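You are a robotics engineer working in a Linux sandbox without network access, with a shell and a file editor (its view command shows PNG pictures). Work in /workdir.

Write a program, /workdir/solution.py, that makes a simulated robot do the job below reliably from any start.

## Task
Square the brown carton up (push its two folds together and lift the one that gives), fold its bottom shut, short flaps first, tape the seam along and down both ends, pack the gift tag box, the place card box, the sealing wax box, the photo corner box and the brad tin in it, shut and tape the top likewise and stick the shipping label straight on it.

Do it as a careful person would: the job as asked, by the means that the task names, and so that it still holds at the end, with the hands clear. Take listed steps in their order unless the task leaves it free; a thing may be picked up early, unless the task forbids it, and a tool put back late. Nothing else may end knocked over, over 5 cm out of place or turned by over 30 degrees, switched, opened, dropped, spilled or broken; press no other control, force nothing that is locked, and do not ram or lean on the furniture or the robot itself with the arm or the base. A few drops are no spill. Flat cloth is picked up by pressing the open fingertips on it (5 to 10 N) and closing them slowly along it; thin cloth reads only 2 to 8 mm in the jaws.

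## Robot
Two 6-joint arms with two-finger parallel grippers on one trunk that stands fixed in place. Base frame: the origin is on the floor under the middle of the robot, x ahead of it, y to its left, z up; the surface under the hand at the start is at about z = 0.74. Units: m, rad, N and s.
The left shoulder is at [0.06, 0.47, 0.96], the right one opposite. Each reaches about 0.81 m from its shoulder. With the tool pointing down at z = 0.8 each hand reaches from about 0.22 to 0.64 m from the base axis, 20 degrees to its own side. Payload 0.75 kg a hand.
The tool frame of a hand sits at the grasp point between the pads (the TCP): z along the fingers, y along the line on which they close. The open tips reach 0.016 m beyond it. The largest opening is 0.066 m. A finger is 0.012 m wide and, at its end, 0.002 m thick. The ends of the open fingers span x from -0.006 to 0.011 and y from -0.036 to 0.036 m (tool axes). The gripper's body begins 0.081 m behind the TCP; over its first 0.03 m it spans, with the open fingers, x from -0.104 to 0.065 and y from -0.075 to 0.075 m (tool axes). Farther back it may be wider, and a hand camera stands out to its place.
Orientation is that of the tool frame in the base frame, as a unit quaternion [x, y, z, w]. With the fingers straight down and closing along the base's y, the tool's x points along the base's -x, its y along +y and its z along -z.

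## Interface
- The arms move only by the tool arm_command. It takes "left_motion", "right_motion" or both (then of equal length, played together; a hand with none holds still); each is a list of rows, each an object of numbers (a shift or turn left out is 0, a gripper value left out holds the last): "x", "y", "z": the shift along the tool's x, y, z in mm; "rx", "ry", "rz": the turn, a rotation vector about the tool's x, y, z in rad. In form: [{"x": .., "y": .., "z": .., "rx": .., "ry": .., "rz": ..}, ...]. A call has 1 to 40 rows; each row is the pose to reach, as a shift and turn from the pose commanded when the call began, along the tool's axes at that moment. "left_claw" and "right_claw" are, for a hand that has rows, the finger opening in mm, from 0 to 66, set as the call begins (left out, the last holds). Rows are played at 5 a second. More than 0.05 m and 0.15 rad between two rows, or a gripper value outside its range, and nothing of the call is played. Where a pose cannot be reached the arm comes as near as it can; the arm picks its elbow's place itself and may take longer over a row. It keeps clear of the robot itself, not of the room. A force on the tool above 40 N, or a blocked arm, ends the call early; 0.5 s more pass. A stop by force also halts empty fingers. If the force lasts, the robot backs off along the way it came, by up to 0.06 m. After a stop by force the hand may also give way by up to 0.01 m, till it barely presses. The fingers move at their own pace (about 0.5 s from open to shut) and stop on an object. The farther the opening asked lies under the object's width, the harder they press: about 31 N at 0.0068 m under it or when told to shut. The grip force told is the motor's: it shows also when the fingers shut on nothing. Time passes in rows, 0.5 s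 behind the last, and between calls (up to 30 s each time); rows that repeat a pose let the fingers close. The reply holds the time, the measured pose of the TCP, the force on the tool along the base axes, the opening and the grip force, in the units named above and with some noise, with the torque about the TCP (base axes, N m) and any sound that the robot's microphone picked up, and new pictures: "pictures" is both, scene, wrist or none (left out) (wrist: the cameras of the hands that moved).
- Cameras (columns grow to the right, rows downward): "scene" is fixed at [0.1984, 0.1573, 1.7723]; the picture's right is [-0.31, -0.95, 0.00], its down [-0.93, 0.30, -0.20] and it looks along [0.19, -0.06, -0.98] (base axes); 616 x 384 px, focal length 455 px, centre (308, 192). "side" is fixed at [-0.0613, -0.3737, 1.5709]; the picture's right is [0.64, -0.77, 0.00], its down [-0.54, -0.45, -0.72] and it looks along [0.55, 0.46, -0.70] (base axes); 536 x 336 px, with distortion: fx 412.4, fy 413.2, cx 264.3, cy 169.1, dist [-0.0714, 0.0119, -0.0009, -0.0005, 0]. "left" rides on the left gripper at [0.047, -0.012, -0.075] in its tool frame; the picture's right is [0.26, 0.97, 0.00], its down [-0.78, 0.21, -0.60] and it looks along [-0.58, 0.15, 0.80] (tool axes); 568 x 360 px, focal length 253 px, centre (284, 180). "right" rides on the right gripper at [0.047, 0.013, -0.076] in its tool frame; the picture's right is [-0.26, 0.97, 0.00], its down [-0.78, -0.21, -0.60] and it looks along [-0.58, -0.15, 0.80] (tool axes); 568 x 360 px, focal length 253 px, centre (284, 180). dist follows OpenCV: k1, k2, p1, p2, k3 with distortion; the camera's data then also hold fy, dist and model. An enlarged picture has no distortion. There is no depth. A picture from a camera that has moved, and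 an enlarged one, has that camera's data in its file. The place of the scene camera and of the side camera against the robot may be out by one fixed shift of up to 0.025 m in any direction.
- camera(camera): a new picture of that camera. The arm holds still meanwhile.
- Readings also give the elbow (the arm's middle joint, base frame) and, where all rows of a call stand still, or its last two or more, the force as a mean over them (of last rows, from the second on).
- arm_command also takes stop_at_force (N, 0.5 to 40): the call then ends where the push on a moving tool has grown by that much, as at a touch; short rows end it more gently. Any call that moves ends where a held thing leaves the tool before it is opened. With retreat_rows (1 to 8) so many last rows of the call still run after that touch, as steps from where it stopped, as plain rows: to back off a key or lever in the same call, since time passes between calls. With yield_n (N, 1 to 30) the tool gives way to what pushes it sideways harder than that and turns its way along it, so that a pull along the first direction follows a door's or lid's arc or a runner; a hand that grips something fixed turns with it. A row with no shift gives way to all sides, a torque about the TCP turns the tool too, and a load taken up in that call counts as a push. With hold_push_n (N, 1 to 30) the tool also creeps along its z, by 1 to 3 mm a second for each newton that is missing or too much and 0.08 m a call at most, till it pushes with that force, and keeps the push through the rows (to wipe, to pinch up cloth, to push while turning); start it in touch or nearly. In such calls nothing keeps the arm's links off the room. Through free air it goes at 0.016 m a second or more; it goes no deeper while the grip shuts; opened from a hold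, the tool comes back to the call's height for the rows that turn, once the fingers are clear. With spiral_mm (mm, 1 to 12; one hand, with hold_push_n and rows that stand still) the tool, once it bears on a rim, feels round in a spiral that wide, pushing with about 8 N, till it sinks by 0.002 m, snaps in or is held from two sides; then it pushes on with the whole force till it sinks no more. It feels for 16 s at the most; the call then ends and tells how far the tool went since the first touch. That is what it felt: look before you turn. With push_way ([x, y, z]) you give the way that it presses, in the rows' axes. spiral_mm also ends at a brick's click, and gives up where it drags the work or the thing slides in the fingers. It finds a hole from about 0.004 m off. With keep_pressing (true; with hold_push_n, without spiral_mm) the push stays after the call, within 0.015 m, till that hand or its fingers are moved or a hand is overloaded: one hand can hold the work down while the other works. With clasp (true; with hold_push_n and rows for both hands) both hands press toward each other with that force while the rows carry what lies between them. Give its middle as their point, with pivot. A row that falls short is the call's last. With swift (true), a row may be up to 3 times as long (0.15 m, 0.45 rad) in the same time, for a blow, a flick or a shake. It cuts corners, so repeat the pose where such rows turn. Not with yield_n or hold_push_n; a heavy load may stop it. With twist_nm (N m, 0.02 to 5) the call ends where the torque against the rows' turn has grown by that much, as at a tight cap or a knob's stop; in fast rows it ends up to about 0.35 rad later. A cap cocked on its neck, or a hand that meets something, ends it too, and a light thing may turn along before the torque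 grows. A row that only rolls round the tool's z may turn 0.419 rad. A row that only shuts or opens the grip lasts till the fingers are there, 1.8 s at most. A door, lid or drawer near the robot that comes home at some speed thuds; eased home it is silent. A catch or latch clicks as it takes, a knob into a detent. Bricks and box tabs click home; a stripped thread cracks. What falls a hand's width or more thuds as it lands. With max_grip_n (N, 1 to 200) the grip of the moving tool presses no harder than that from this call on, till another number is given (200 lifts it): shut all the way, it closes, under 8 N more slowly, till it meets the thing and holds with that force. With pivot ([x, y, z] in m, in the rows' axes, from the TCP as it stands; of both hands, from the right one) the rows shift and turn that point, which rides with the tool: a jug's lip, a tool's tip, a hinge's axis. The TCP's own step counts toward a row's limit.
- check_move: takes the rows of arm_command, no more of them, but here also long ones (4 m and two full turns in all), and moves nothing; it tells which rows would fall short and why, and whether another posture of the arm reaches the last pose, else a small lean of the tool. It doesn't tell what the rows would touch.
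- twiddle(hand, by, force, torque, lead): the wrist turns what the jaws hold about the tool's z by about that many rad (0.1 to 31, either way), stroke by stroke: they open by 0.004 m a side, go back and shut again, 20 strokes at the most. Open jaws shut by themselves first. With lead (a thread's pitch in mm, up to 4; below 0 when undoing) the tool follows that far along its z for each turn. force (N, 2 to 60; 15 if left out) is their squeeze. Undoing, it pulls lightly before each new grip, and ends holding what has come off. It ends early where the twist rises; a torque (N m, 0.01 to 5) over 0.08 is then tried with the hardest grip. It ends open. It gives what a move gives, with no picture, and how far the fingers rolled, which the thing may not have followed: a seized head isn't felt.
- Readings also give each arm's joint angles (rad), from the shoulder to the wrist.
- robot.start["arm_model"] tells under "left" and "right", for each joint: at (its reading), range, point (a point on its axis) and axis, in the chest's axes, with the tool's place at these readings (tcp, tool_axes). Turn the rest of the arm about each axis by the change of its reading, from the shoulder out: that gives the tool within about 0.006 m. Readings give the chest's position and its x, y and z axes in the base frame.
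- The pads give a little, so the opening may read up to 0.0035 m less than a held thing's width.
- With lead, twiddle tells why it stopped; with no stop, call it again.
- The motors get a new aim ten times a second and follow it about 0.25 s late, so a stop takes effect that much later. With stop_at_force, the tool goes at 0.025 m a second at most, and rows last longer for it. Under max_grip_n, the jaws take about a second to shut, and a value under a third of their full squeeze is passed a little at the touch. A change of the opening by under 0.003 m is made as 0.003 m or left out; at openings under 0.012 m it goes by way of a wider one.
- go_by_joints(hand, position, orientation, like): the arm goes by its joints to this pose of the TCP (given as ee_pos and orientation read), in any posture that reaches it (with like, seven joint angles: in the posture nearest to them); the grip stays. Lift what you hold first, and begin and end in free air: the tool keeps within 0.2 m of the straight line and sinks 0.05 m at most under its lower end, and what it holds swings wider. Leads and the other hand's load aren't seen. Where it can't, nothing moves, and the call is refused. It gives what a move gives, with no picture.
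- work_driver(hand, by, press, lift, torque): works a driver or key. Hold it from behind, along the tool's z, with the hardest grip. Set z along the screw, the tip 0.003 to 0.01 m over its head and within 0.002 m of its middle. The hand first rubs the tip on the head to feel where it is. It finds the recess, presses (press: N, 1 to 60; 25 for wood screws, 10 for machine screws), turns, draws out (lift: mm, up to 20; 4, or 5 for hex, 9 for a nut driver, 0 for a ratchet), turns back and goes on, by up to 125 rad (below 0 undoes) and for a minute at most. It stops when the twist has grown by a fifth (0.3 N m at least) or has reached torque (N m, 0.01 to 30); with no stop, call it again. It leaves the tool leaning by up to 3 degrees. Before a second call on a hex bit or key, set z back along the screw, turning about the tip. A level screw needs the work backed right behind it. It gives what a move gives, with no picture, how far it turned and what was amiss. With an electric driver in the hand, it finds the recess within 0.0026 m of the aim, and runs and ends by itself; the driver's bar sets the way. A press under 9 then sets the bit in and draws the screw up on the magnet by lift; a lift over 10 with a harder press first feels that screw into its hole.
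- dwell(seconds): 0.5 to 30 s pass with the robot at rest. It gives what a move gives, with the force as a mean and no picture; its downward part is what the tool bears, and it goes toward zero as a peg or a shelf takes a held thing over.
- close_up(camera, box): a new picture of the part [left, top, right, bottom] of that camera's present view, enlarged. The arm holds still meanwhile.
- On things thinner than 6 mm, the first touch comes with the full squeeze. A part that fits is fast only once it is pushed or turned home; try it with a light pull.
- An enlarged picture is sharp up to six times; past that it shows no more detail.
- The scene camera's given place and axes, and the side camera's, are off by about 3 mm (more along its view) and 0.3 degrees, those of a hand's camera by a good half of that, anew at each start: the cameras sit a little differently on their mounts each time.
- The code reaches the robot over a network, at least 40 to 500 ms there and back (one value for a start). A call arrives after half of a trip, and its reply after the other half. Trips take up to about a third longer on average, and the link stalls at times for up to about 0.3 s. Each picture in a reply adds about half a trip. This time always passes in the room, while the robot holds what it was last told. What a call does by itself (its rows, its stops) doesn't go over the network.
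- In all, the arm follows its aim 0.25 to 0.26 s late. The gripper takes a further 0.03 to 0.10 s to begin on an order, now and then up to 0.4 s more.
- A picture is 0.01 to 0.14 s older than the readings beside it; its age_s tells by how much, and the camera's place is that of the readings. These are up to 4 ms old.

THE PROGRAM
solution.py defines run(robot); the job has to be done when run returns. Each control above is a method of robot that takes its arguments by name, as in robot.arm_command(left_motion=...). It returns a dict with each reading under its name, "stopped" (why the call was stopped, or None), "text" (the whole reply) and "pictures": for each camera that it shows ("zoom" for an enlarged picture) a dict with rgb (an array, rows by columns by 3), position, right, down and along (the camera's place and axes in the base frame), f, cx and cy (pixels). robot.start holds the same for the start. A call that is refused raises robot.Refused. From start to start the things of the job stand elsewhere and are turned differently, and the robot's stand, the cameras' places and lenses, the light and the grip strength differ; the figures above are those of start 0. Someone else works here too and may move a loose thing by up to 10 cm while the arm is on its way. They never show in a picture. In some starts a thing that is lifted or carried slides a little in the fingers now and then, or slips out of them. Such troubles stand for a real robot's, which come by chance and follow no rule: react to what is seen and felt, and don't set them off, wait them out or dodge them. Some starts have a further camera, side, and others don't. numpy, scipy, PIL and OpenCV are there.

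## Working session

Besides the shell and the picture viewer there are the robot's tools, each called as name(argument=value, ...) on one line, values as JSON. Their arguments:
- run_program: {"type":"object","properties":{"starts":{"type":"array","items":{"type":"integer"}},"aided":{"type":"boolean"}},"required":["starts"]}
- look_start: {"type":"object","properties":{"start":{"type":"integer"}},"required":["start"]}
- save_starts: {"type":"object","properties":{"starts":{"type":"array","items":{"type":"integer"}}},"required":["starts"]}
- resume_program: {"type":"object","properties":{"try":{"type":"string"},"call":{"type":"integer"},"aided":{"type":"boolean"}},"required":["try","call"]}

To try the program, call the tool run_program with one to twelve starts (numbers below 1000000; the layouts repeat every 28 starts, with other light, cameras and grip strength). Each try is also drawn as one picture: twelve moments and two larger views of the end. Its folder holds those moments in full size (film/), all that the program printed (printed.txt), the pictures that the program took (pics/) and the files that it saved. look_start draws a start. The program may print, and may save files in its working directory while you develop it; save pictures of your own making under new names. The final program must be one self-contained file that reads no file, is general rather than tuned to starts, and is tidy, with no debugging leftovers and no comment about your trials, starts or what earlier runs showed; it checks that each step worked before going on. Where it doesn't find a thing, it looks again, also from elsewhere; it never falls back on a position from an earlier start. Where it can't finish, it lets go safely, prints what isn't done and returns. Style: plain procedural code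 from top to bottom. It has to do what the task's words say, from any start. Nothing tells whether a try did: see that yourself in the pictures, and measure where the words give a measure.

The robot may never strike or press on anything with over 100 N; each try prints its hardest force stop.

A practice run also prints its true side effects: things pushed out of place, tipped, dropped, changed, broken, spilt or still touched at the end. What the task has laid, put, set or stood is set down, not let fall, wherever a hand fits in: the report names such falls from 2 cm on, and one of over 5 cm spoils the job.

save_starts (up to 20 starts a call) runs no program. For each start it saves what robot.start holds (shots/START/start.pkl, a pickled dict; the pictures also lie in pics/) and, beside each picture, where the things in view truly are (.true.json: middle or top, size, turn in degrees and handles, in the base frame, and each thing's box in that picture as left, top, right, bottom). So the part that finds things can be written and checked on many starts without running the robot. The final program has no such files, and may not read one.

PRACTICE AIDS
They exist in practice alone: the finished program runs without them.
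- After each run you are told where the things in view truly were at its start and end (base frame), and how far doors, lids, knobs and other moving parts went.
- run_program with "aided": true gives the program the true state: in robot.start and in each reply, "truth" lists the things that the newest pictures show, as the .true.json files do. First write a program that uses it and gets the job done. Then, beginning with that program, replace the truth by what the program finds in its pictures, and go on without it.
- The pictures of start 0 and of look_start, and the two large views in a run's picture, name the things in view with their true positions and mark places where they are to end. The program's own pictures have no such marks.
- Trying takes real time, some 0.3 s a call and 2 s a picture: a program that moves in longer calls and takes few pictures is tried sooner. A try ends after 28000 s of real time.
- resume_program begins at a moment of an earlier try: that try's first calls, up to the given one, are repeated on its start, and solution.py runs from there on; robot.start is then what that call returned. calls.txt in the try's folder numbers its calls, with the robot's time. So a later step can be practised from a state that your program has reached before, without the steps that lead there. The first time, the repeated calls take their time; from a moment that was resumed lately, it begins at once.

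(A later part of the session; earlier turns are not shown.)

run_program(starts=[1,3,4,6,7,8,9,10,11,12,14,15], aided=true)

```text
start 1: the program ran to its end; ended at 1724 s after 974 calls; force stops 1, the hardest at 40 N; side effects: none; picture: runs/113_start1/film.png
truly, at the start (base frame, m): brown carton middle [0.418, 0.033, 0.742], turned -77.0 degrees; gift tag box middle [0.518, 0.333, 0.759], turned -92.0 degrees; brown carton inside top [0.377, 0.023, 0.818], turned -77.0 degrees; place card box middle [0.52, 0.243, 0.76], turned -86.0 degrees; sealing wax box middle [0.383, 0.33, 0.757], turned -86.0 degrees; photo corner box middle [0.41, 0.241, 0.758], turned -92.0 degrees; brad tin middle [0.33, 0.239, 0.756], turned -89.0 degrees; shipping label middle [0.352, -0.47, 0.815], turned -78.0 degrees; brown carton back bottom flap middle [0.368, -0.133, 0.751], turned to 0.0 degrees (shut 90.0, open 0.0); brown carton front bottom flap middle [0.334, 0.013, 0.742], turned to 0.0 degrees (shut 90.0, open 0.0); brown carton left bottom flap middle [0.33, 0.048, 0.748], turned to 0.0 degrees (shut 90.0, open 0.0); order tray middle [0.434, 0.286, 0.745], turned -89.0 degrees; brown carton back wall middle [0.452, -0.113, 0.751], turned to 178.0 degrees (shut 90.0, open 0.0); brown carton left wall middle [0.41, 0.067, 0.748], turned to 2.0 degrees (shut 90.0, open 0.0); brown carton back top flap middle [0.536, -0.094, 0.751], turned to 0.0 degrees (shut 90.0, open 0.0); brown carton left top flap middle [0.491, 0.086, 0.748], turned to 0.0 degrees (shut 90.0, open 0.0)
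truly, at the end (base frame, m): brown carton middle [0.431, 0.07, 0.79], turned -42.0 degrees; gift tag box middle [0.355, 0.018, 0.76], turned 140.0 degrees; brown carton inside top [0.379, 0.013, 0.748], turned -42.0 degrees; place card box middle [0.374, 0.007, 0.787], turned 141.0 degrees; sealing wax box middle [0.395, -0.017, 0.758], turned 140.0 degrees; photo corner box middle [0.396, 0.027, 0.815], turned 139.0 degrees; brad tin middle [0.362, -0.015, 0.813], turned 141.0 degrees; shipping label middle [0.369, -0.002, 0.84], turned -132.0 degrees; label feeder middle [0.377, -0.465, 0.777], turned -78.0 degrees; checked napkin middle [0.609, -0.634, 0.76], its own corners [[0.537, -0.585, 0.741], [0.578, -0.693, 0.741], [0.577, -0.67, 0.778], [0.665, -0.513, 0.743]], 22% lying open
truly, parts that move: brown carton back bottom flap turns from 90 (shut) to 0 (open) degrees: 0 at the start, -1.5 to 90.7 on the way, 90 at the end; brown carton front bottom flap turns from 90 (shut) to 0 (open) degrees: 0 at the start, -1.4 to 90.7 on the way, 90 at the end; brown carton left bottom flap turns from 90 (shut) to 0 (open) degrees: 0 at the start, 0 to 158.8 on the way, 89.7 at the end; brown carton back wall turns from 90 (shut) to 0 (open) degrees: 178 at the start, 56.1 to 178 on the way, 92.6 at the end; brown carton left wall turns from 90 (shut) to 0 (open) degrees: 2 at the start, 2 to 123.9 on the way, 87.4 at the end; brown carton back top flap turns from 90 (shut) to 0 (open) degrees: 0 at the start, -1.2 to 90.5 on the way, 90.5 at the end; brown carton left top flap turns from 90 (shut) to 0 (open) degrees: 0 at the start, 0 to 162.3 on the way, 95.2 at the end; brown carton front top flap turns from 90 (shut) to 0 (open) degrees: 0 at the start, -0.1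 to 90.5 on the way, 90.4 at the end
FAILED square_up square_up Failed stopped in row 8 (right hand): the force on the tool passed its limit at 40 N (t ['square_up:1301', 'open_out:1279', 'go:437', 'play:2088', 'play:395', 'carry_on:408']
DONE []

start 3: the program ran to its end; ended at 1541 s after 863 calls; force stops 3, the hardest at 53 N; side effects: none; picture: runs/113_start3/film.png
truly, at the start (base frame, m): brown carton middle [0.384, 0.128, 0.742], turned -77.0 degrees; gift tag box middle [0.52, 0.437, 0.759], turned -92.0 degrees; brown carton inside top [0.343, 0.118, 0.818], turned -77.0 degrees; place card box middle [0.522, 0.347, 0.76], turned -86.0 degrees; sealing wax box middle [0.385, 0.434, 0.757], turned -86.0 degrees; photo corner box middle [0.412, 0.344, 0.758], turned -92.0 degrees; brad tin middle [0.332, 0.342, 0.756], turned -89.0 degrees; shipping label middle [0.397, -0.362, 0.815], turned -98.0 degrees; brown carton back bottom flap middle [0.334, -0.038, 0.751], turned to 0.0 degrees (shut 90.0, open 0.0); brown carton front bottom flap middle [0.3, 0.108, 0.742], turned to 0.0 degrees (shut 90.0, open 0.0); brown carton left bottom flap middle [0.296, 0.143, 0.748], turned to 0.0 degrees (shut 90.0, open 0.0); brown carton back wall middle [0.418, -0.018, 0.751], turned to 178.0 degrees (shut 90.0, open 0.0); order tray middle [0.436, 0.39, 0.745], turned -89.0 degrees; brown carton left wall middle [0.376, 0.162, 0.748], turned to 2.0 degrees (shut 90.0, open 0.0); brown carton back top flap middle [0.502, 0.002, 0.751], turned to 0.0 degrees (shut 90.0, open 0.0); brown carton front top flap middle [0.468, 0.148, 0.742], turned to 0.0 degrees (shut 90.0, open 0.0)
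truly, at the end (base frame, m): brown carton middle [0.399, 0.107, 0.79], turned -38.0 degrees; gift tag box middle [0.334, 0.045, 0.76], turned 143.0 degrees; brown carton inside top [0.352, 0.046, 0.748], turned -38.0 degrees; place card box middle [0.353, 0.039, 0.787], turned 145.0 degrees; sealing wax box middle [0.373, 0.017, 0.758], turned 143.0 degrees; photo corner box middle [0.372, 0.059, 0.815], turned 143.0 degrees; brad tin middle [0.344, 0.014, 0.813], turned 151.0 degrees; shipping label middle [0.346, 0.031, 0.84], turned -128.0 degrees; label feeder middle [0.423, -0.366, 0.777], turned -98.0 degrees
truly, parts that move: brown carton back bottom flap turns from 90 (shut) to 0 (open) degrees: 0 at the start, -1.5 to 90.5 on the way, 90 at the end; brown carton front bottom flap turns from 90 (shut) to 0 (open) degrees: 0 at the start, -1.4 to 90.4 on the way, 90 at the end; brown carton left bottom flap turns from 90 (shut) to 0 (open) degrees: 0 at the start, 0 to 172 on the way, 89.7 at the end; brown carton back wall turns from 90 (shut) to 0 (open) degrees: 178 at the start, 54.7 to 178 on the way, 92.6 at the end; brown carton left wall turns from 90 (shut) to 0 (open) degrees: 2 at the start, 2 to 125.3 on the way, 87.4 at the end; brown carton back top flap turns from 90 (shut) to 0 (open) degrees: 0 at the start, -0.3 to 90.4 on the way, 90.4 at the end; brown carton front top flap turns from 90 (shut) to 0 (open) degrees: 0 at the start, -0.6 to 90.5 on the way, 90.4 at the end; brown carton left top flap turns from 90 (shut) to 0 (open) degrees: 0 at the start, 0 to 160.8 on the way, 95.4 at the end
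FAILED stand_on_top stand_on_top Failed stopped in row 1 (right hand): the force on the tool passed its limit at 47 N (t ['stand_on_top:1338', 'turn_over:1328', 'settle:506', 'play:2088', 'play:395', 'carry_on:408']
FAILED stand_on_top stand_on_top Failed stopped in row 1 (right hand): the force on the tool passed its limit at 53 N (t ['stand_on_top:1338', 'turn_over:1328', 'settle:506', 'play:2088', 'play:395', 'carry_on:408']
FAILED stand_on_top stand_on_top Failed stopped in row 1 (right hand): the force on the tool passed its limit at 42 N (t ['stand_on_top:1338', 'turn_over:1328', 'settle:506', 'play:2088', 'play:395', 'carry_on:408']
DONE []

start 4: the program ran to its end; ended at 1516 s after 800 calls; force stops 0; side effects: none; picture: runs/113_start4/film.png
truly, at the start (base frame, m): brown carton middle [0.448, 0.06, 0.742], turned -87.0 degrees; gift tag box middle [0.52, 0.39, 0.759], turned -93.0 degrees; brown carton inside top [0.406, 0.057, 0.818], turned -87.0 degrees; place card box middle [0.52, 0.3, 0.76], turned -87.0 degrees; sealing wax box middle [0.385, 0.39, 0.757], turned -87.0 degrees; photo corner box middle [0.41, 0.3, 0.758], turned -93.0 degrees; brad tin middle [0.33, 0.3, 0.756], turned -90.0 degrees; shipping label middle [0.345, -0.457, 0.815], turned -67.0 degrees; order tray middle [0.435, 0.345, 0.745], turned -90.0 degrees; brown carton back bottom flap middle [0.37, -0.095, 0.751], turned to 0.0 degrees (shut 90.0, open 0.0); brown carton front bottom flap middle [0.362, 0.055, 0.742], turned to 0.0 degrees (shut 90.0, open 0.0); brown carton left bottom flap middle [0.364, 0.09, 0.748], turned to 0.0 degrees (shut 90.0, open 0.0); brown carton back wall middle [0.456, -0.09, 0.751], turned to 178.0 degrees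 (shut 90.0, open 0.0); brown carton left wall middle [0.446, 0.095, 0.748], turned to 2.0 degrees (shut 90.0, open 0.0); brown carton left top flap middle [0.528, 0.099, 0.748], turned to 0.0 degrees (shut 90.0, open 0.0); brown carton back top flap middle [0.542, -0.086, 0.751], turned to 0.0 degrees (shut 90.0, open 0.0)
truly, at the end (base frame, m): brown carton middle [0.437, 0.038, 0.79], turned -44.0 degrees; gift tag box middle [0.362, -0.012, 0.76], turned 138.0 degrees; brown carton inside top [0.384, -0.017, 0.748], turned -44.0 degrees; place card box middle [0.382, -0.02, 0.787], turned 139.0 degrees; sealing wax box middle [0.399, -0.043, 0.758], turned 138.0 degrees; photo corner box middle [0.406, -0.004, 0.814], turned 139.0 degrees; brad tin middle [0.367, -0.044, 0.813], turned 138.0 degrees; shipping label middle [0.376, -0.029, 0.84], turned -132.0 degrees; label feeder middle [0.369, -0.447, 0.777], turned -67.0 degrees
truly, parts that move: brown carton back bottom flap turns from 90 (shut) to 0 (open) degrees: 0 at the start, -1.5 to 90.6 on the way, 90 at the end; brown carton front bottom flap turns from 90 (shut) to 0 (open) degrees: 0 at the start, -1.3 to 90.5 on the way, 90 at the end; brown carton left bottom flap turns from 90 (shut) to 0 (open) degrees: 0 at the start, 0 to 166.1 on the way, 89.7 at the end; brown carton back wall turns from 90 (shut) to 0 (open) degrees: 178 at the start, 54.3 to 178 on the way, 92.6 at the end; brown carton left wall turns from 90 (shut) to 0 (open) degrees: 2 at the start, 2 to 125.7 on the way, 87.4 at the end; brown carton left top flap turns from 90 (shut) to 0 (open) degrees: 0 at the start, 0 to 161 on the way, 95.1 at the end; brown carton back top flap turns from 90 (shut) to 0 (open) degrees: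 0 at the start, -0.6 to 90.4 on the way, 90.4 at the end; brown carton front top flap turns from 90 (shut) to 0 (open) degrees: 0 at the start, -0.4 to 90.5 on the way, 90.4 at the end
DONE []

start 6: the program ran to its end; ended at 1045 s after 552 calls; force stops 1, the hardest at 40 N; side effects: none; picture: runs/113_start6/film.png
truly, at the start (base frame, m): brown carton middle [0.428, 0.015, 0.742], turned -76.0 degrees; gift tag box middle [0.579, 0.325, 0.759], turned -93.0 degrees; brown carton inside top [0.387, 0.005, 0.818], turned -76.0 degrees; place card box middle [0.578, 0.235, 0.76], turned -87.0 degrees; sealing wax box middle [0.444, 0.326, 0.757], turned -87.0 degrees; photo corner box middle [0.468, 0.236, 0.758], turned -93.0 degrees; brad tin middle [0.388, 0.236, 0.756], turned -90.0 degrees; shipping label middle [0.439, -0.502, 0.815], turned -94.0 degrees; brown carton front bottom flap middle [0.344, -0.006, 0.742], turned to 0.0 degrees (shut 90.0, open 0.0); brown carton left bottom flap middle [0.339, 0.029, 0.748], turned to 0.0 degrees (shut 90.0, open 0.0); order tray middle [0.493, 0.28, 0.745], turned -90.0 degrees; brown carton left wall middle [0.42, 0.049, 0.748], turned to 2.0 degrees (shut 90.0, open 0.0); brown carton back bottom flap middle [0.38, -0.151, 0.751], turned to 0.0 degrees (shut 90.0, open 0.0); brown carton left top flap middle [0.5, 0.069, 0.748], turned to 0.0 degrees (shut 90.0, open 0.0); brown carton front top flap middle [0.512, 0.035, 0.742], turned to 0.0 degrees (shut 90.0, open 0.0); brown carton back wall middle [0.463, -0.131, 0.751], turned to 178.0 degrees (shut 90.0, open 0.0)
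truly, at the end (base frame, m): brown carton middle [0.294, 0.032, 0.79], turned 89.0 degrees; gift tag box middle [0.38, 0.013, 0.76], turned -90.0 degrees; brown carton inside top [0.371, 0.031, 0.748], turned 89.0 degrees; place card box middle [0.376, 0.031, 0.788], turned -89.0 degrees; sealing wax box middle [0.379, 0.064, 0.759], turned -91.0 degrees; photo corner box middle [0.468, 0.236, 0.758], turned -93.0 degrees; brad tin middle [0.388, 0.236, 0.756], turned -90.0 degrees; shipping label middle [0.439, -0.502, 0.815], turned -94.0 degrees; label feeder middle [0.465, -0.504, 0.777], turned -94.0 degrees
truly, parts that move: brown carton front bottom flap turns from 90 (shut) to 0 (open) degrees: 0 at the start, -1.4 to 90.5 on the way, 90.3 at the end; brown carton left bottom flap turns from 90 (shut) to 0 (open) degrees: 0 at the start, 0 to 163 on the way, 90 at the end; brown carton left wall turns from 90 (shut) to 0 (open) degrees: 2 at the start, 2 to 124.4 on the way, 87.4 at the end; brown carton back bottom flap turns from 90 (shut) to 0 (open) degrees: 0 at the start, -1.5 to 90.6 on the way, 90.3 at the end; brown carton left top flap turns from 90 (shut) to 0 (open) degrees: 0 at the start, 0 to 0 on the way, -0 at the end; brown carton front top flap turns from 90 (shut) to 0 (open) degrees: 0 at the start, -0.8 to 1.4 on the way, -0.8 at the end; brown carton back wall turns from 90 (shut) to 0 (open) degrees: 178 at the start, 55.6 to 178 on the way, 92.6 at the end; brown carton back top flap turns from 90 (shut) to 0 (open) degrees: 0 at the start, -1 to 3.3 on the way, 1.4 at the end
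FAILED pack pack Failed stopped in row 1 (left hand): the force on the tool passed its limit at 40 N (th ['pack:1908', 'pack_one:1869', 'settle:506', 'play:2088', 'play:395', 'carry_on:408']
FAILED pack pack Failed the photo corner box is not to be seen ['pack:1906', 'look_for:982']
FAILED pack pack Failed the photo corner box is not to be seen ['pack:1906', 'look_for:982']
FAILED pack pack Failed the photo corner box is not to be seen ['pack:1906', 'look_for:982']

start 7: the program ran to its end; ended at 1301 s after 783 calls; force stops 0; side effects: none; picture: runs/113_start7/film.png
truly, at the start (base frame, m): brown carton middle [0.423, 0.044, 0.742], turned -101.0 degrees; gift tag box middle [0.475, 0.331, 0.759], turned -93.0 degrees; brown carton inside top [0.381, 0.052, 0.818], turned -101.0 degrees; place card box middle [0.475, 0.241, 0.76], turned -87.0 degrees; sealing wax box middle [0.34, 0.331, 0.757], turned -87.0 degrees; photo corner box middle [0.365, 0.241, 0.758], turned -93.0 degrees; brad tin middle [0.285, 0.242, 0.756], turned -90.0 degrees; shipping label middle [0.36, -0.463, 0.815], turned -125.0 degrees; brown carton back bottom flap middle [0.31, -0.087, 0.751], turned to 0.0 degrees (shut 90.0, open 0.0); brown carton back wall middle [0.394, -0.103, 0.751], turned to 178.0 degrees (shut 90.0, open 0.0); brown carton right bottom flap middle [0.307, -0.122, 0.744], turned to -0.0 degrees (shut 90.0, open 0.0); order tray middle [0.39, 0.286, 0.745], turned -90.0 degrees; brown carton right wall middle [0.388, -0.138, 0.744], turned to 2.0 degrees (shut 90.0, open 0.0); brown carton front bottom flap middle [0.338, 0.06, 0.742], turned to 0.0 degrees (shut 90.0, open 0.0); brown carton back top flap middle [0.479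, -0.12, 0.751], turned to 0.0 degrees (shut 90.0, open 0.0); brown carton left bottom flap middle [0.348, 0.094, 0.748], turned to 0.0 degrees (shut 90.0, open 0.0)
truly, at the end (base frame, m): gift tag box middle [0.367, -0.023, 0.76], turned 137.0 degrees; brown carton inside top [0.393, -0.027, 0.748], turned -45.0 degrees; place card box middle [0.389, -0.031, 0.787], turned 138.0 degrees; sealing wax box middle [0.401, -0.059, 0.758], turned 139.0 degrees; photo corner box middle [0.405, -0.014, 0.815], turned 137.0 degrees; brad tin middle [0.368, -0.057, 0.813], turned 139.0 degrees; shipping label middle [0.36, -0.463, 0.815], turned -125.0 degrees; label feeder middle [0.381, -0.478, 0.777], turned -125.0 degrees; checked napkin middle [0.609, -0.634, 0.76], its own corners [[0.537, -0.585, 0.741], [0.578, -0.693, 0.741], [0.577, -0.67, 0.778], [0.665, -0.513, 0.743]], 22% lying open
truly, parts that move: brown carton back bottom flap turns from 90 (shut) to 0 (open) degrees: 0 at the start, -1.5 to 90.5 on the way, 90.1 at the end; brown carton back wall turns from 90 (shut) to 0 (open) degrees: 178 at the start, 55.2 to 178 on the way, 92.6 at the end; brown carton right bottom flap turns from 90 (shut) to 0 (open) degrees: -0 at the start, -0 to 162.2 on the way, 89.8 at the end; brown carton right wall turns from 90 (shut) to 0 (open) degrees: 2 at the start, 2 to 124.8 on the way, 87.4 at the end; brown carton front bottom flap turns from 90 (shut) to 0 (open) degrees: 0 at the start, -1.4 to 90.5 on the way, 90.1 at the end; brown carton back top flap turns from 90 (shut) to 0 (open) degrees: 0 at the start, -0.7 to 90.4 on the way, 90.4 at the end; brown carton left bottom flap turns from 90 (shut) to 0 (open) degrees: 0 at the start, 0 to 162.9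 on the way, 89.8 at the end; brown carton left wall turns from 90 (shut) to 0 (open) degrees: 2 at the start, 2 to 124.8 on the way, 87.4 at the end
FAILED stick_label stick_label Failed the right arm found no way ['stick_label:1966', 'peel_label:1950', 'go:437', 'play:2088', 'play:395', 'carry_on:412', 'hop:335']
FAILED stick_label stick_label Failed the right arm found no way ['stick_label:1966', 'peel_label:1950', 'go:437', 'play:2088', 'play:395', 'carry_on:412', 'hop:335']
FAILED stick_label stick_label Failed the right arm found no way ['stick_label:1966', 'peel_label:1950', 'go:437', 'play:2088', 'play:395', 'carry_on:412', 'hop:335']
FAILED stick_label stick_label Failed the right arm found no way ['stick_label:1966', 'peel_label:1950', 'go:437', 'play:2088', 'play:395', 'carry_on:412', 'hop:335']

start 8: the program ran to its end; ended at 3474 s after 2259 calls; force stops 0; side effects: none; picture: runs/113_start8/film.png
truly, at the start (base frame, m): brown carton middle [0.48, 0.19, 0.742], turned -90.0 degrees; gift tag box middle [0.57, 0.49, 0.759], turned -93.0 degrees; brown carton inside top [0.438, 0.19, 0.818], turned -90.0 degrees; place card box middle [0.57, 0.4, 0.76], turned -87.0 degrees; sealing wax box middle [0.435, 0.49, 0.757], turned -87.0 degrees; photo corner box middle [0.46, 0.4, 0.758], turned -93.0 degrees; brad tin middle [0.38, 0.4, 0.756], turned -90.0 degrees; shipping label middle [0.464, -0.325, 0.815], turned -90.0 degrees; brown carton back bottom flap middle [0.394, 0.04, 0.751], turned to 0.0 degrees (shut 90.0, open 0.0); brown carton back wall middle [0.48, 0.04, 0.751], turned to 178.0 degrees (shut 90.0, open 0.0); brown carton front bottom flap middle [0.394, 0.19, 0.742], turned to 0.0 degrees (shut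 90.0, open 0.0); order tray middle [0.485, 0.445, 0.745], turned -90.0 degrees; brown carton left bottom flap middle [0.398, 0.225, 0.748], turned to 0.0 degrees (shut 90.0, open 0.0); brown carton left wall middle [0.48, 0.225, 0.748], turned to 2.0 degrees (shut 90.0, open 0.0); brown carton back top flap middle [0.567, 0.04, 0.751], turned to 0.0 degrees (shut 90.0, open 0.0); blue tape gun middle [0.496, -0.164, 0.769], turned 0.0 degrees
truly, at the end (base frame, m): brown carton middle [0.442, 0.113, 0.79], turned -42.0 degrees; gift tag box middle [0.369, 0.063, 0.76], turned 139.0 degrees; brown carton inside top [0.39, 0.056, 0.748], turned -42.0 degrees; place card box middle [0.391, 0.056, 0.787], turned 140.0 degrees; sealing wax box middle [0.405, 0.028, 0.758], turned 140.0 degrees; photo corner box middle [0.41, 0.07, 0.815], turned 139.0 degrees; brad tin middle [0.377, 0.021, 0.812], turned 140.0 degrees; shipping label middle [0.383, 0.041, 0.84], turned -133.0 degrees; order tray middle [0.485, 0.445, 0.745], turned -90.0 degrees
truly, parts that move: brown carton back bottom flap turns from 90 (shut) to 0 (open) degrees: 0 at the start, -1.5 to 90.6 on the way, 90 at the end; brown carton back wall turns from 90 (shut) to 0 (open) degrees: 178 at the start, 56 to 178 on the way, 92.6 at the end; brown carton front bottom flap turns from 90 (shut) to 0 (open) degrees: 0 at the start, -1.4 to 90.5 on the way, 90 at the end; brown carton left bottom flap turns from 90 (shut) to 0 (open) degrees: 0 at the start, 0 to 161.2 on the way, 89.7 at the end; brown carton left wall turns from 90 (shut) to 0 (open) degrees: 2 at the start, 2 to 124 on the way, 87.4 at the end; brown carton back top flap turns from 90 (shut) to 0 (open) degrees: 0 at the start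, -1.2 to 90.4 on the way, 90.4 at the end; brown carton front top flap turns from 90 (shut) to 0 (open) degrees: 0 at the start, -0.5 to 90.4 on the way, 90.3 at the end; brown carton left top flap turns from 90 (shut) to 0 (open) degrees: 0 at the start, 0 to 162.2 on the way, 91.2 at the end
FAILED square_up square_up Failed the carton did not open out ['square_up:1312']
FAILED square_up square_up Failed the carton did not open out ['square_up:1312']
FAILED square_up square_up Failed the carton did not open out ['square_up:1312']
DONE ['a strip of tape does not seem to hold', 'a strip of tape does not seem to hold', 'a strip of tape does not seem to hold', 'a strip of tape does not seem to hold']

start 9: the program ran to its end; ended at 1722 s after 1007 calls; force stops 0; side effects: none; picture: runs/113_start9/film.png
truly, at the start (base frame, m): brown carton middle [0.45, 0.024, 0.742], turned -93.0 degrees; gift tag box middle [0.578, 0.337, 0.759], turned -92.0 degrees; brown carton inside top [0.408, 0.027, 0.818], turned -93.0 degrees; place card box middle [0.579, 0.247, 0.76], turned -86.0 degrees; sealing wax box middle [0.443, 0.334, 0.757], turned -86.0 degrees; photo corner box middle [0.469, 0.245, 0.758], turned -92.0 degrees; brad tin middle [0.389, 0.243, 0.756], turned -89.0 degrees; shipping label middle [0.456, -0.488, 0.815], turned -110.0 degrees; brown carton back bottom flap middle [0.356, -0.12, 0.751], turned to 0.0 degrees (shut 90.0, open 0.0); brown carton front bottom flap middle [0.364, 0.029, 0.742], turned to 0.0 degrees (shut 90.0, open 0.0); brown carton back wall middle [0.442, -0.125, 0.751], turned to 178.0 degrees (shut 90.0, open 0.0); brown carton left bottom flap middle [0.37, 0.064, 0.748], turned to 0.0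 degrees (shut 90.0, open 0.0); brown carton left wall middle [0.452, 0.06, 0.748], turned to 2.0 degrees (shut 90.0, open 0.0); order tray middle [0.493, 0.29, 0.745], turned -89.0 degrees; brown carton back top flap middle [0.528, -0.13, 0.751], turned to 0.0 degrees (shut 90.0, open 0.0); brown carton front top flap middle [0.536, 0.02, 0.742], turned to 0.0 degrees (shut 90.0, open 0.0)
truly, at the end (base frame, m): brown carton middle [0.459, 0.07, 0.79], turned -44.0 degrees; gift tag box middle [0.38, 0.02, 0.76], turned 137.0 degrees; brown carton inside top [0.405, 0.015, 0.748], turned -44.0 degrees; place card box middle [0.402, 0.01, 0.787], turned 139.0 degrees; sealing wax box middle [0.421, -0.013, 0.758], turned 138.0 degrees; photo corner box middle [0.424, 0.028, 0.815], turned 137.0 degrees; brad tin middle [0.386, -0.015, 0.813], turned 141.0 degrees; shipping label middle [0.393, 0.0, 0.84], turned -137.0 degrees; label feeder middle [0.481, -0.497, 0.777], turned -110.0 degrees
truly, parts that move: brown carton back bottom flap turns from 90 (shut) to 0 (open) degrees: 0 at the start, -1.4 to 90.7 on the way, 90 at the end; brown carton front bottom flap turns from 90 (shut) to 0 (open) degrees: 0 at the start, -1.3 to 90.7 on the way, 90 at the end; brown carton back wall turns from 90 (shut) to 0 (open) degrees: 178 at the start, 56.3 to 178 on the way, 92.6 at the end; brown carton left bottom flap turns from 90 (shut) to 0 (open) degrees: 0 at the start, 0 to 172 on the way, 89.7 at the end; brown carton left wall turns from 90 (shut) to 0 (open) degrees: 2 at the start, 2 to 123.7 on the way, 87.4 at the end; brown carton back top flap turns from 90 (shut) to 0 (open) degrees: 0 at the start, -0.3 to 90.4 on the way, 90.3 at the end; brown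 carton front top flap turns from 90 (shut) to 0 (open) degrees: 0 at the start, 0 to 90.4 on the way, 90.4 at the end; brown carton left top flap turns from 90 (shut) to 0 (open) degrees: 0 at the start, 0 to 159.9 on the way, 94.4 at the end
DONE ['a strip of tape does not seem to hold']

start 10: the program ran to its end; ended at 445 s after 222 calls; force stops 0; side effects: none; picture: runs/113_start10/film.png
truly, at the start (base frame, m): brown carton middle [0.494, 0.116, 0.742], turned -87.0 degrees; gift tag box middle [0.609, 0.429, 0.759], turned -90.0 degrees; brown carton inside top [0.452, 0.114, 0.818], turned -87.0 degrees; place card box middle [0.615, 0.339, 0.76], turned -84.0 degrees; sealing wax box middle [0.475, 0.421, 0.757], turned -84.0 degrees; photo corner box middle [0.505, 0.333, 0.758], turned -90.0 degrees; brad tin middle [0.425, 0.328, 0.756], turned -87.0 degrees; shipping label middle [0.566, -0.38, 0.815], turned -105.0 degrees; brown carton left bottom flap middle [0.411, 0.147, 0.748], turned to 0.0 degrees (shut 90.0, open 0.0); brown carton back bottom flap middle [0.415, -0.038, 0.751], turned to 0.0 degrees (shut 90.0, open 0.0); brown carton front bottom flap middle [0.408, 0.112, 0.742], turned to 0.0 degrees (shut 90.0, open 0.0); brown carton left wall middle [0.493, 0.151, 0.748], turned to 2.0 degrees (shut 90.0, open 0.0); order tray middle [0.527, 0.379, 0.745], turned -87.0 degrees; brown carton back wall middle [0.501, -0.034, 0.751], turned to 178.0 degrees (shut 90.0, open 0.0); brown carton left top flap middle [0.575, 0.155, 0.748], turned to 0.0 degrees (shut 90.0, open 0.0); brown carton front top flap middle [0.581, 0.12, 0.742], turned to 0.0 degrees (shut 90.0, open 0.0)
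truly, at the end (base frame, m): brown carton middle [0.36, -0.073, 0.864], turned -45.0 degrees; gift tag box middle [0.609, 0.429, 0.759], turned -90.0 degrees; brown carton inside top [0.414, -0.019, 0.906], turned -45.0 degrees; place card box middle [0.615, 0.339, 0.76], turned -84.0 degrees; sealing wax box middle [0.475, 0.421, 0.757], turned -84.0 degrees; photo corner box middle [0.505, 0.333, 0.758], turned -90.0 degrees; brad tin middle [0.425, 0.328, 0.756], turned -87.0 degrees; shipping label middle [0.566, -0.38, 0.815], turned -105.0 degrees
truly, parts that move: brown carton left bottom flap turns from 90 (shut) to 0 (open) degrees: 0 at the start, 0 to 164.7 on the way, 99.5 at the end; brown carton back bottom flap turns from 90 (shut) to 0 (open) degrees: 0 at the start, -1.5 to 0.1 on the way, -1.2 at the end; brown carton front bottom flap turns from 90 (shut) to 0 (open) degrees: 0 at the start, -1.4 to 0.2 on the way, 0.1 at the end; brown carton left wall turns from 90 (shut) to 0 (open) degrees: 2 at the start, 2 to 124.5 on the way, 89 at the end; brown carton back wall turns from 90 (shut) to 0 (open) degrees: 178 at the start, 55.5 to 178 on the way, 91 at the end; brown carton left top flap turns from 90 (shut) to 0 (open) degrees: 0 at the start, 0 to 0 on the way, -0 at the end; brown carton front top flap turns from 90 (shut) to 0 (open) degrees: 0 at the start, 0 to 1.1 on the way, 0.4 at the end; brown carton back top flap turns from 90 (shut) to 0 (open) degrees: 0 at the start, -0.1 to 0.6 on the way, 0.4 at the end
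FAILED fold_shut fold_shut Failed the left hand cannot reach [0.51 0.07 1.04] ['fold_shut:1489', 'fold_long_flaps:1470', 'come_near:1121', 'approach:488']
FAILED fold_shut fold_shut Failed the left hand cannot reach [0.52 0.07 1.04] ['fold_shut:1489', 'fold_long_flaps:1470', 'come_near:1121', 'approach:488']
FAILED fold_shut fold_shut Failed the left hand cannot reach [0.52 0.06 1.04] ['fold_shut:1489', 'fold_long_flaps:1470', 'come_near:1121', 'approach:488']
FAILED fold_shut fold_shut Failed the left hand cannot reach [0.51 0.07 1.04] ['fold_shut:1489', 'fold_long_flaps:1470', 'come_near:1121', 'approach:488']

start 11: the program ran to its end; ended at 1528 s after 797 calls; force stops 0; side effects: none; picture: runs/113_start11/film.png
truly, at the start (base frame, m): brown carton middle [0.43, 0.09, 0.742], turned -90.0 degrees; gift tag box middle [0.304, 0.262, 0.759], turned 87.0 degrees; brown carton inside top [0.388, 0.09, 0.818], turned -90.0 degrees; place card box middle [0.304, 0.352, 0.76], turned 93.0 degrees; sealing wax box middle [0.439, 0.262, 0.757], turned 93.0 degrees; photo corner box middle [0.414, 0.352, 0.758], turned 87.0 degrees; brad tin middle [0.494, 0.352, 0.756], turned 90.0 degrees; shipping label middle [0.369, -0.461, 0.815], turned -60.0 degrees; brown carton back bottom flap middle [0.344, -0.06, 0.751], turned to 0.0 degrees (shut 90.0, open 0.0); brown carton front bottom flap middle [0.344, 0.09, 0.742], turned to 0.0 degrees (shut 90.0, open 0.0); brown carton back wall middle [0.431, -0.06, 0.751], turned to 178.0 degrees (shut 90.0, open 0.0); brown carton left bottom flap middle [0.348, 0.125, 0.748], turned to 0.0 degrees (shut 90.0, open 0.0); brown carton left wall middle [0.43, 0.125, 0.748], turned to 2.0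 degrees (shut 90.0, open 0.0); brown carton back top flap middle [0.517, -0.06, 0.751], turned to 0.0 degrees (shut 90.0, open 0.0); brown carton front top flap middle [0.517, 0.09, 0.742], turned to 0.0 degrees (shut 90.0, open 0.0); brown carton left top flap middle [0.513, 0.125, 0.748], turned to 0.0 degrees (shut 90.0, open 0.0)
truly, at the end (base frame, m): brown carton middle [0.436, 0.053, 0.79], turned -41.0 degrees; gift tag box middle [0.363, 0.0, 0.76], turned -38.0 degrees; brown carton inside top [0.386, -0.005, 0.748], turned -41.0 degrees; place card box middle [0.383, -0.009, 0.787], turned -38.0 degrees; sealing wax box middle [0.404, -0.034, 0.758], turned -38.0 degrees; photo corner box middle [0.403, 0.007, 0.814], turned -40.0 degrees; brad tin middle [0.373, -0.04, 0.812], turned -39.0 degrees; shipping label middle [0.38, -0.021, 0.84], turned -132.0 degrees; label feeder middle [0.391, -0.448, 0.777], turned -60.0 degrees
truly, parts that move: brown carton back bottom flap turns from 90 (shut) to 0 (open) degrees: 0 at the start, -1.5 to 90.7 on the way, 90 at the end; brown carton front bottom flap turns from 90 (shut) to 0 (open) degrees: 0 at the start, -1.3 to 90.7 on the way, 90 at the end; brown carton back wall turns from 90 (shut) to 0 (open) degrees: 178 at the start, 53.9 to 178 on the way, 92.6 at the end; brown carton left bottom flap turns from 90 (shut) to 0 (open) degrees: 0 at the start, 0 to 159.8 on the way, 89.7 at the end; brown carton left wall turns from 90 (shut) to 0 (open) degrees: 2 at the start, 2 to 126.1 on the way, 87.4 at the end; brown carton back top flap turns from 90 (shut) to 0 (open) degrees: 0 at the start, -1 to 90.5 on the way, 90.4 at the end; brown carton front top flap turns from 90 (shut) to 0 (open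) degrees: 0 at the start, -0.3 to 90.4 on the way, 90.4 at the end; brown carton left top flap turns from 90 (shut) to 0 (open) degrees: 0 at the start, 0 to 158.7 on the way, 92.2 at the end
DONE []

start 12: the program ran to its end; ended at 1518 s after 769 calls; force stops 0; side effects: none; picture: runs/113_start12/film.png
truly, at the start (base frame, m): gift tag box middle [0.519, 0.372, 0.759], turned -93.0 degrees; brown carton inside top [0.403, 0.099, 0.818], turned -105.0 degrees; place card box middle [0.519, 0.282, 0.76], turned -87.0 degrees; sealing wax box middle [0.384, 0.373, 0.757], turned -87.0 degrees; photo corner box middle [0.409, 0.283, 0.758], turned -93.0 degrees; brad tin middle [0.329, 0.283, 0.756], turned -90.0 degrees; shipping label middle [0.341, -0.435, 0.815], turned -102.0 degrees; brown carton back bottom flap middle [0.32, -0.033, 0.751], turned to 0.0 degrees (shut 90.0, open 0.0); brown carton back wall middle [0.404, -0.056, 0.751], turned to 178.0 degrees (shut 90.0, open 0.0); brown carton back top flap middle [0.487, -0.079, 0.751], turned to 0.0 degrees (shut 90.0, open 0.0); brown carton right top flap middle [0.474, -0.112, 0.744], turned to -0.0 degrees (shut 90.0, open 0.0); order tray middle [0.434, 0.327, 0.745], turned -90.0 degrees; brown carton front bottom flap middle [0.36, 0.111, 0.742], turned to 0.0 degrees (shut 90.0, open 0.0); brown carton left bottom flap middle [0.373, 0.144, 0.748], turned to 0.0 degrees (shut 90.0, open 0.0); brown carton left wall middle [0.452, 0.122, 0.748], turned to 2.0 degrees (shut 90.0, open 0.0); brown carton front top flap middle [0.526, 0.065, 0.742], turned to 0.0 degrees (shut 90.0, open 0.0)
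truly, at the end (base frame, m): brown carton middle [0.439, 0.034, 0.79], turned -38.0 degrees; gift tag box middle [0.368, -0.025, 0.76], turned 143.0 degrees; brown carton inside top [0.391, -0.026, 0.748], turned -38.0 degrees; place card box middle [0.392, -0.031, 0.787], turned 144.0 degrees; sealing wax box middle [0.409, -0.057, 0.758], turned 143.0 degrees; photo corner box middle [0.405, -0.012, 0.815], turned 144.0 degrees; brad tin middle [0.375, -0.057, 0.813], turned 144.0 degrees; shipping label middle [0.341, -0.435, 0.815], turned -102.0 degrees; label feeder middle [0.366, -0.441, 0.777], turned -102.0 degrees
truly, parts that move: brown carton back bottom flap turns from 90 (shut) to 0 (open) degrees: 0 at the start, -1.5 to 90.5 on the way, 90.1 at the end; brown carton back wall turns from 90 (shut) to 0 (open) degrees: 178 at the start, 55.3 to 178 on the way, 92.6 at the end; brown carton back top flap turns from 90 (shut) to 0 (open) degrees: 0 at the start, -1.3 to 90.4 on the way, 90.4 at the end; brown carton right top flap turns from 90 (shut) to 0 (open) degrees: -0 at the start, -0 to 156.6 on the way, 91.7 at the end; brown carton front bottom flap turns from 90 (shut) to 0 (open) degrees: 0 at the start, -1.4 to 90.5 on the way, 90.1 at the end; brown carton left bottom flap turns from 90 (shut) to 0 (open) degrees: 0 at the start, 0 to 162.7 on the way, 89.8 at the end; brown carton left wall turns from 90 (shut) to 0 (open) degrees: 2 at the start, 2 to 124.7 on the way, 87.4 at the end; brown carton front top flap turns from 90 (shut) to 0 (open) degrees: 0 at the start, -0.5 to 90.5 on the way, 90.5 at the end
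FAILED stick_label stick_label Failed the right arm found no way ['stick_label:1966', 'peel_label:1955', 'go:437', 'play:2088', 'play:395', 'carry_on:412', 'hop:335']
FAILED stick_label stick_label Failed the right arm found no way ['stick_label:1966', 'peel_label:1955', 'go:437', 'play:2088', 'play:395', 'carry_on:412', 'hop:335']
FAILED stick_label stick_label Failed the right arm found no way ['stick_label:1966', 'peel_label:1955', 'go:437', 'play:2088', 'play:395', 'carry_on:412', 'hop:335']
FAILED stick_label stick_label Failed the right arm found no way ['stick_label:1966', 'peel_label:1955', 'go:437', 'play:2088', 'play:395', 'carry_on:412', 'hop:335']

start 14: the program ran to its end; ended at 1531 s after 795 calls; force stops 0; side effects: none; picture: runs/113_start14/film.png
truly, at the start (base frame, m): brown carton middle [0.465, 0.162, 0.742], turned -83.0 degrees; gift tag box middle [0.52, 0.44, 0.759], turned -93.0 degrees; brown carton inside top [0.424, 0.157, 0.818], turned -83.0 degrees; place card box middle [0.52, 0.35, 0.76], turned -87.0 degrees; sealing wax box middle [0.385, 0.44, 0.757], turned -87.0 degrees; photo corner box middle [0.41, 0.35, 0.758], turned -93.0 degrees; brad tin middle [0.33, 0.35, 0.756], turned -90.0 degrees; shipping label middle [0.448, -0.367, 0.815], turned -113.0 degrees; brown carton back bottom flap middle [0.399, 0.003, 0.751], turned to 0.0 degrees (shut 90.0, open 0.0); brown carton right bottom flap middle [0.407, -0.032, 0.744], turned to -0.0 degrees (shut 90.0, open 0.0); brown carton front bottom flap middle [0.38, 0.152, 0.742], turned to 0.0 degrees (shut 90.0, open 0.0); brown carton back wall middle [0.484, 0.014, 0.751], turned to 178.0 degrees (shut 90.0, open 0.0); brown carton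 left bottom flap middle [0.379, 0.187, 0.748], turned to 0.0 degrees (shut 90.0, open 0.0); order tray middle [0.435, 0.395, 0.745], turned -90.0 degrees; blue tape gun middle [0.418, -0.193, 0.769], turned -6.0 degrees; brown carton left wall middle [0.461, 0.197, 0.748], turned to 2.0 degrees (shut 90.0, open 0.0)
truly, at the end (base frame, m): brown carton middle [0.43, 0.106, 0.79], turned -40.0 degrees; gift tag box middle [0.359, 0.05, 0.76], turned 142.0 degrees; brown carton inside top [0.38, 0.047, 0.748], turned -40.0 degrees; place card box middle [0.379, 0.044, 0.787], turned 143.0 degrees; sealing wax box middle [0.395, 0.018, 0.758], turned 142.0 degrees; photo corner box middle [0.398, 0.061, 0.815], turned 142.0 degrees; brad tin middle [0.363, 0.014, 0.813], turned 143.0 degrees; shipping label middle [0.369, 0.031, 0.84], turned -132.0 degrees; order tray middle [0.435, 0.395, 0.745], turned -90.0 degrees
truly, parts that move: brown carton back bottom flap turns from 90 (shut) to 0 (open) degrees: 0 at the start, -1.5 to 90.6 on the way, 90 at the end; brown carton right bottom flap turns from 90 (shut) to 0 (open) degrees: -0 at the start, -0 to 168.1 on the way, 89.7 at the end; brown carton front bottom flap turns from 90 (shut) to 0 (open) degrees: 0 at the start, -1.4 to 90.5 on the way, 90 at the end; brown carton back wall turns from 90 (shut) to 0 (open) degrees: 178 at the start, 54.3 to 178 on the way, 92.6 at the end; brown carton left bottom flap turns from 90 (shut) to 0 (open) degrees: 0 at the start, 0 to 164.2 on the way, 89.7 at the end; brown carton left wall turns from 90 (shut) to 0 (open) degrees: 2 at the start, 2 to 125.7 on the way, 87.4 at the end; brown carton back top flap turns from 90 (shut) to 0 (open) degrees: 0 at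 the start, -0.8 to 90.5 on the way, 90.4 at the end; brown carton left top flap turns from 90 (shut) to 0 (open) degrees: 0 at the start, 0 to 163.9 on the way, 98.2 at the end
DONE []

start 15: the program ran to its end; ended at 1232 s after 787 calls; force stops 0; side effects: none; picture: runs/113_start15/film.png
truly, at the start (base frame, m): brown carton middle [0.436, 0.148, 0.742], turned -90.0 degrees; gift tag box middle [0.518, 0.432, 0.759], turned -94.0 degrees; brown carton inside top [0.394, 0.148, 0.818], turned -90.0 degrees; place card box middle [0.517, 0.342, 0.76], turned -88.0 degrees; sealing wax box middle [0.383, 0.433, 0.757], turned -88.0 degrees; photo corner box middle [0.407, 0.343, 0.758], turned -94.0 degrees; brad tin middle [0.327, 0.344, 0.756], turned -91.0 degrees; shipping label middle [0.365, -0.387, 0.815], turned -82.0 degrees; brown carton back bottom flap middle [0.35, -0.002, 0.751], turned to 0.0 degrees (shut 90.0, open 0.0); brown carton back wall middle [0.436, -0.002, 0.751], turned to 178.0 degrees (shut 90.0, open 0.0); brown carton front bottom flap middle [0.349, 0.148, 0.742], turned to 0.0 degrees (shut 90.0, open 0.0); brown carton left bottom flap middle [0.353, 0.183, 0.748], turned to 0.0 degrees (shut 90.0, open 0.0); order tray middle [0.432, 0.388, 0.745], turned -91.0 degrees; brown carton left wall middle [0.435, 0.183, 0.748], turned to 2.0 degrees (shut 90.0, open 0.0); brown carton back top flap middle [0.522, -0.001, 0.751], turned to 0.0 degrees (shut 90.0, open 0.0); blue tape gun middle [0.413, -0.232, 0.769], turned 2.0 degrees
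truly, at the end (base frame, m): brown carton middle [0.43, 0.061, 0.79], turned -42.0 degrees; gift tag box middle [0.355, 0.008, 0.76], turned 139.0 degrees; brown carton inside top [0.379, 0.004, 0.748], turned -42.0 degrees; place card box middle [0.376, 0.0, 0.787], turned 141.0 degrees; sealing wax box middle [0.397, -0.024, 0.758], turned 139.0 degrees; photo corner box middle [0.395, 0.018, 0.815], turned 139.0 degrees; brad tin middle [0.363, -0.027, 0.812], turned 139.0 degrees; shipping label middle [0.372, -0.009, 0.84], turned -132.0 degrees; label feeder middle [0.391, -0.383, 0.777], turned -82.0 degrees
truly, parts that move: brown carton back bottom flap turns from 90 (shut) to 0 (open) degrees: 0 at the start, -1.5 to 90.6 on the way, 90 at the end; brown carton back wall turns from 90 (shut) to 0 (open) degrees: 178 at the start, 55.9 to 178 on the way, 92.6 at the end; brown carton front bottom flap turns from 90 (shut) to 0 (open) degrees: 0 at the start, -1.4 to 90.6 on the way, 90 at the end; brown carton left bottom flap turns from 90 (shut) to 0 (open) degrees: 0 at the start, 0 to 161.3 on the way, 89.7 at the end; brown carton left wall turns from 90 (shut) to 0 (open) degrees: 2 at the start, 2 to 124.1 on the way, 87.4 at the end; brown carton back top flap turns from 90 (shut) to 0 (open) degrees: 0 at the start, -1.1 to 90.4 on the way, 90.3 at the end; brown carton front top flap turns from 90 (shut) to 0 (open) degrees: 0 at the start, -1 to 90.4 on the way, 90.3 at the end; brown carton left top flap turns from 90 (shut) to 0 (open) degrees: 0 at the start, 0 to 159.2 on the way, 90.6 at the end
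DONE []
```

```bash
cd /workdir
./sm 113 150
```

```text
113_start1 0 374 41 92 128 68 130 102 162 97 131 94 127 106 -> end
   square_up@49: 302 STOP in row 8 (right hand): the force on the tool passed its limit at 40 l [341 120 740] F[0 3 6] r [ 412 -226  750] F[3 0 2]
   square_up@49: 304 FAILED square_up square_up Failed in row 8 (right hand): the force on the tool passed its limit at 40 N (t ['square_up:1301', 'open_out:1279', 'go
   end@974: 1723 DONE []
113_start3 0 75 143 104 130 64 135 105 165 103 132 65 133 114 -> end
   stand_on_top@89: 165 STOP in row 1 (right hand): the force on the tool passed its limit at 47 l [389 226 854] F[-1  0  1] r [401 -43 871] F[-1 -2  3]
   stand_on_top@89: 166 FAILED stand_on_top stand_on_top Failed in row 1 (right hand): the force on the tool passed its limit at 47 N (t ['stand_on_top:1338', 'turn_over:
   stand_on_top@89: 199 STOP in row 1 (right hand): the force on the tool passed its limit at 53 l [387 226 855] F[ 1 -1  0] r [401 -44 872] F[-3 -1  3]
   stand_on_top@89: 201 FAILED stand_on_top stand_on_top Failed in row 1 (right hand): the force on the tool passed its limit at 53 N (t ['stand_on_top:1338', 'turn_over:
   stand_on_top@89: 234 STOP in row 1 (right hand): the force on the tool passed its limit at 42 l [386 226 852] F[ 0  1 -1] r [401 -43 870] F[-3 -1  4]
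   stand_on_top@89: 236 FAILED stand_on_top stand_on_top Failed in row 1 (right hand): the force on the tool passed its limit at 42 N (t ['stand_on_top:1338', 'turn_over:
   end@863: 1539 DONE []
113_start4 0 66 43 109 138 68 141 107 167 108 144 92 142 115 -> end
   end@799: 1515 DONE []
113_start6 0 185 43 134 143 51 143 107 -> pack
   pack@453: 992 STOP in row 1 (left hand): the force on the tool passed its limit at 40  l [614 234 776] F[-12   5   2] r [ 253 -699 1014] F[0 0 1]
   pack@453: 993 FAILED pack pack Failed in row 1 (left hand): the force on the tool passed its limit at 40 N (th ['pack:1908', 'pack_one:1869', 'settle:506', 'pla
   pack@453: 1035 FAILED pack pack Failed the photo corner box is not to be seen ['pack:1906', 'look_for:982']
   pack@453: 1039 FAILED pack pack Failed the photo corner box is not to be seen ['pack:1906', 'look_for:982']
   pack@453: 1039 FAILED pack pack Failed the photo corner box is not to be seen ['pack:1906', 'look_for:982']
113_start7 0 56 39 86 123 63 123 99 161 88 123 86 123 -> stick_label
   stick_label@729: 1244 FAILED stick_label stick_label Failed the right arm found no way ['stick_label:1966', 'peel_label:1950', 'go:437', 'play:2088', 'play:395', 'carr
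   stick_label@729: 1260 FAILED stick_label stick_label Failed the right arm found no way ['stick_label:1966', 'peel_label:1950', 'go:437', 'play:2088', 'play:395', 'carr
   stick_label@729: 1276 FAILED stick_label stick_label Failed the right arm found no way ['stick_label:1966', 'peel_label:1950', 'go:437', 'play:2088', 'play:395', 'carr
   stick_label@729: 1292 FAILED stick_label stick_label Failed the right arm found no way ['stick_label:1966', 'peel_label:1950', 'go:437', 'play:2088', 'play:395', 'carr
113_start8 0 1404 36 90 337 58 336 95 128 88 337 63 340 98 -> end
   square_up@49: 458 FAILED square_up square_up Failed the carton did not open out ['square_up:1312']
   square_up@49: 870 FAILED square_up square_up Failed the carton did not open out ['square_up:1312']
   square_up@49: 1207 FAILED square_up square_up Failed the carton did not open out ['square_up:1312']
   lay_strip@1052: 1700 taped scene 154 [0. 0.]
   lay_strip@1052: 1706 taped right 155 [0. 0.]
   lay_strip@1052: 1810 taped scene 178 [0. 0.]
   lay_strip@1052: 1815 taped right 179 [0. 0.]
   lay_strip@1052: 1924 taped scene 202 [0. 0.]
   lay_strip@1052: 1929 taped right 203 [0. 0.]
   lay_strip2@1310: 2095 taped scene 234 [0. 0.]
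   ...
113_start9 0 59 37 114 369 44 250 94 172 87 122 81 122 102 -> end
   lay_strip@159: 398 taped right 58 [0. 0.]
   lay_strip@159: 521 taped right 82 [0. 0.]
   lay_strip@159: 643 taped right 106 [0. 0.]
   lay_strip2@405: 812 taped right 136 [0.429 0.429]
   end@1006: 1720 DONE ['a strip of tape does not seem to hold']
113_start10 0 62 44 -> fold_shut
   fold_shut@95: 262 FAILED fold_shut fold_shut Failed the left hand cannot reach [0.51 0.07 1.04] ['fold_shut:1489', 'fold_long_flaps:1470', 'come_near:1121', 'approa
   fold_shut@95: 315 FAILED fold_shut fold_shut Failed the left hand cannot reach [0.52 0.07 1.04] ['fold_shut:1489', 'fold_long_flaps:1470', 'come_near:1121', 'approa
   fold_shut@95: 362 FAILED fold_shut fold_shut Failed the left hand cannot reach [0.52 0.06 1.04] ['fold_shut:1489', 'fold_long_flaps:1470', 'come_near:1121', 'approa
   fold_shut@95: 442 FAILED fold_shut fold_shut Failed the left hand cannot reach [0.51 0.07 1.04] ['fold_shut:1489', 'fold_long_flaps:1470', 'come_near:1121', 'approa
113_start11 0 66 41 101 147 72 142 110 175 102 139 92 144 120 -> end
   lay_strip@141: 401 grip 49 F33 seat [10.6  0.   9.   1. ] w21.7 roller [-236  182  -94] true [ 9.5 -0.2  9.8  1.3] [-239  181  -94]
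   lay_strip2@256: 641 taped right 87 [0.857 1.   ]
   end@796: 1526 DONE []
113_start12 0 68 44 107 146 52 150 115 190 105 150 72 149 -> stick_label
   stick_label@705: 1442 FAILED stick_label stick_label Failed the right arm found no way ['stick_label:1966', 'peel_label:1955', 'go:437', 'play:2088', 'play:395', 'carr
   stick_label@705: 1464 FAILED stick_label stick_label Failed the right arm found no way ['stick_label:1966', 'peel_label:1955', 'go:437', 'play:2088', 'play:395', 'carr
   stick_label@705: 1487 FAILED stick_label stick_label Failed the right arm found no way ['stick_label:1966', 'peel_label:1955', 'go:437', 'play:2088', 'play:395', 'carr
   stick_label@705: 1510 FAILED stick_label stick_label Failed the right arm found no way ['stick_label:1966', 'peel_label:1955', 'go:437', 'play:2088', 'play:395', 'carr
113_start14 0 92 39 110 137 71 139 108 170 114 138 77 140 118 -> end
   end@795: 1530 DONE []
113_start15 0 52 36 85 112 58 116 97 136 85 116 68 118 91 -> end
   end@787: 1231 DONE []
```

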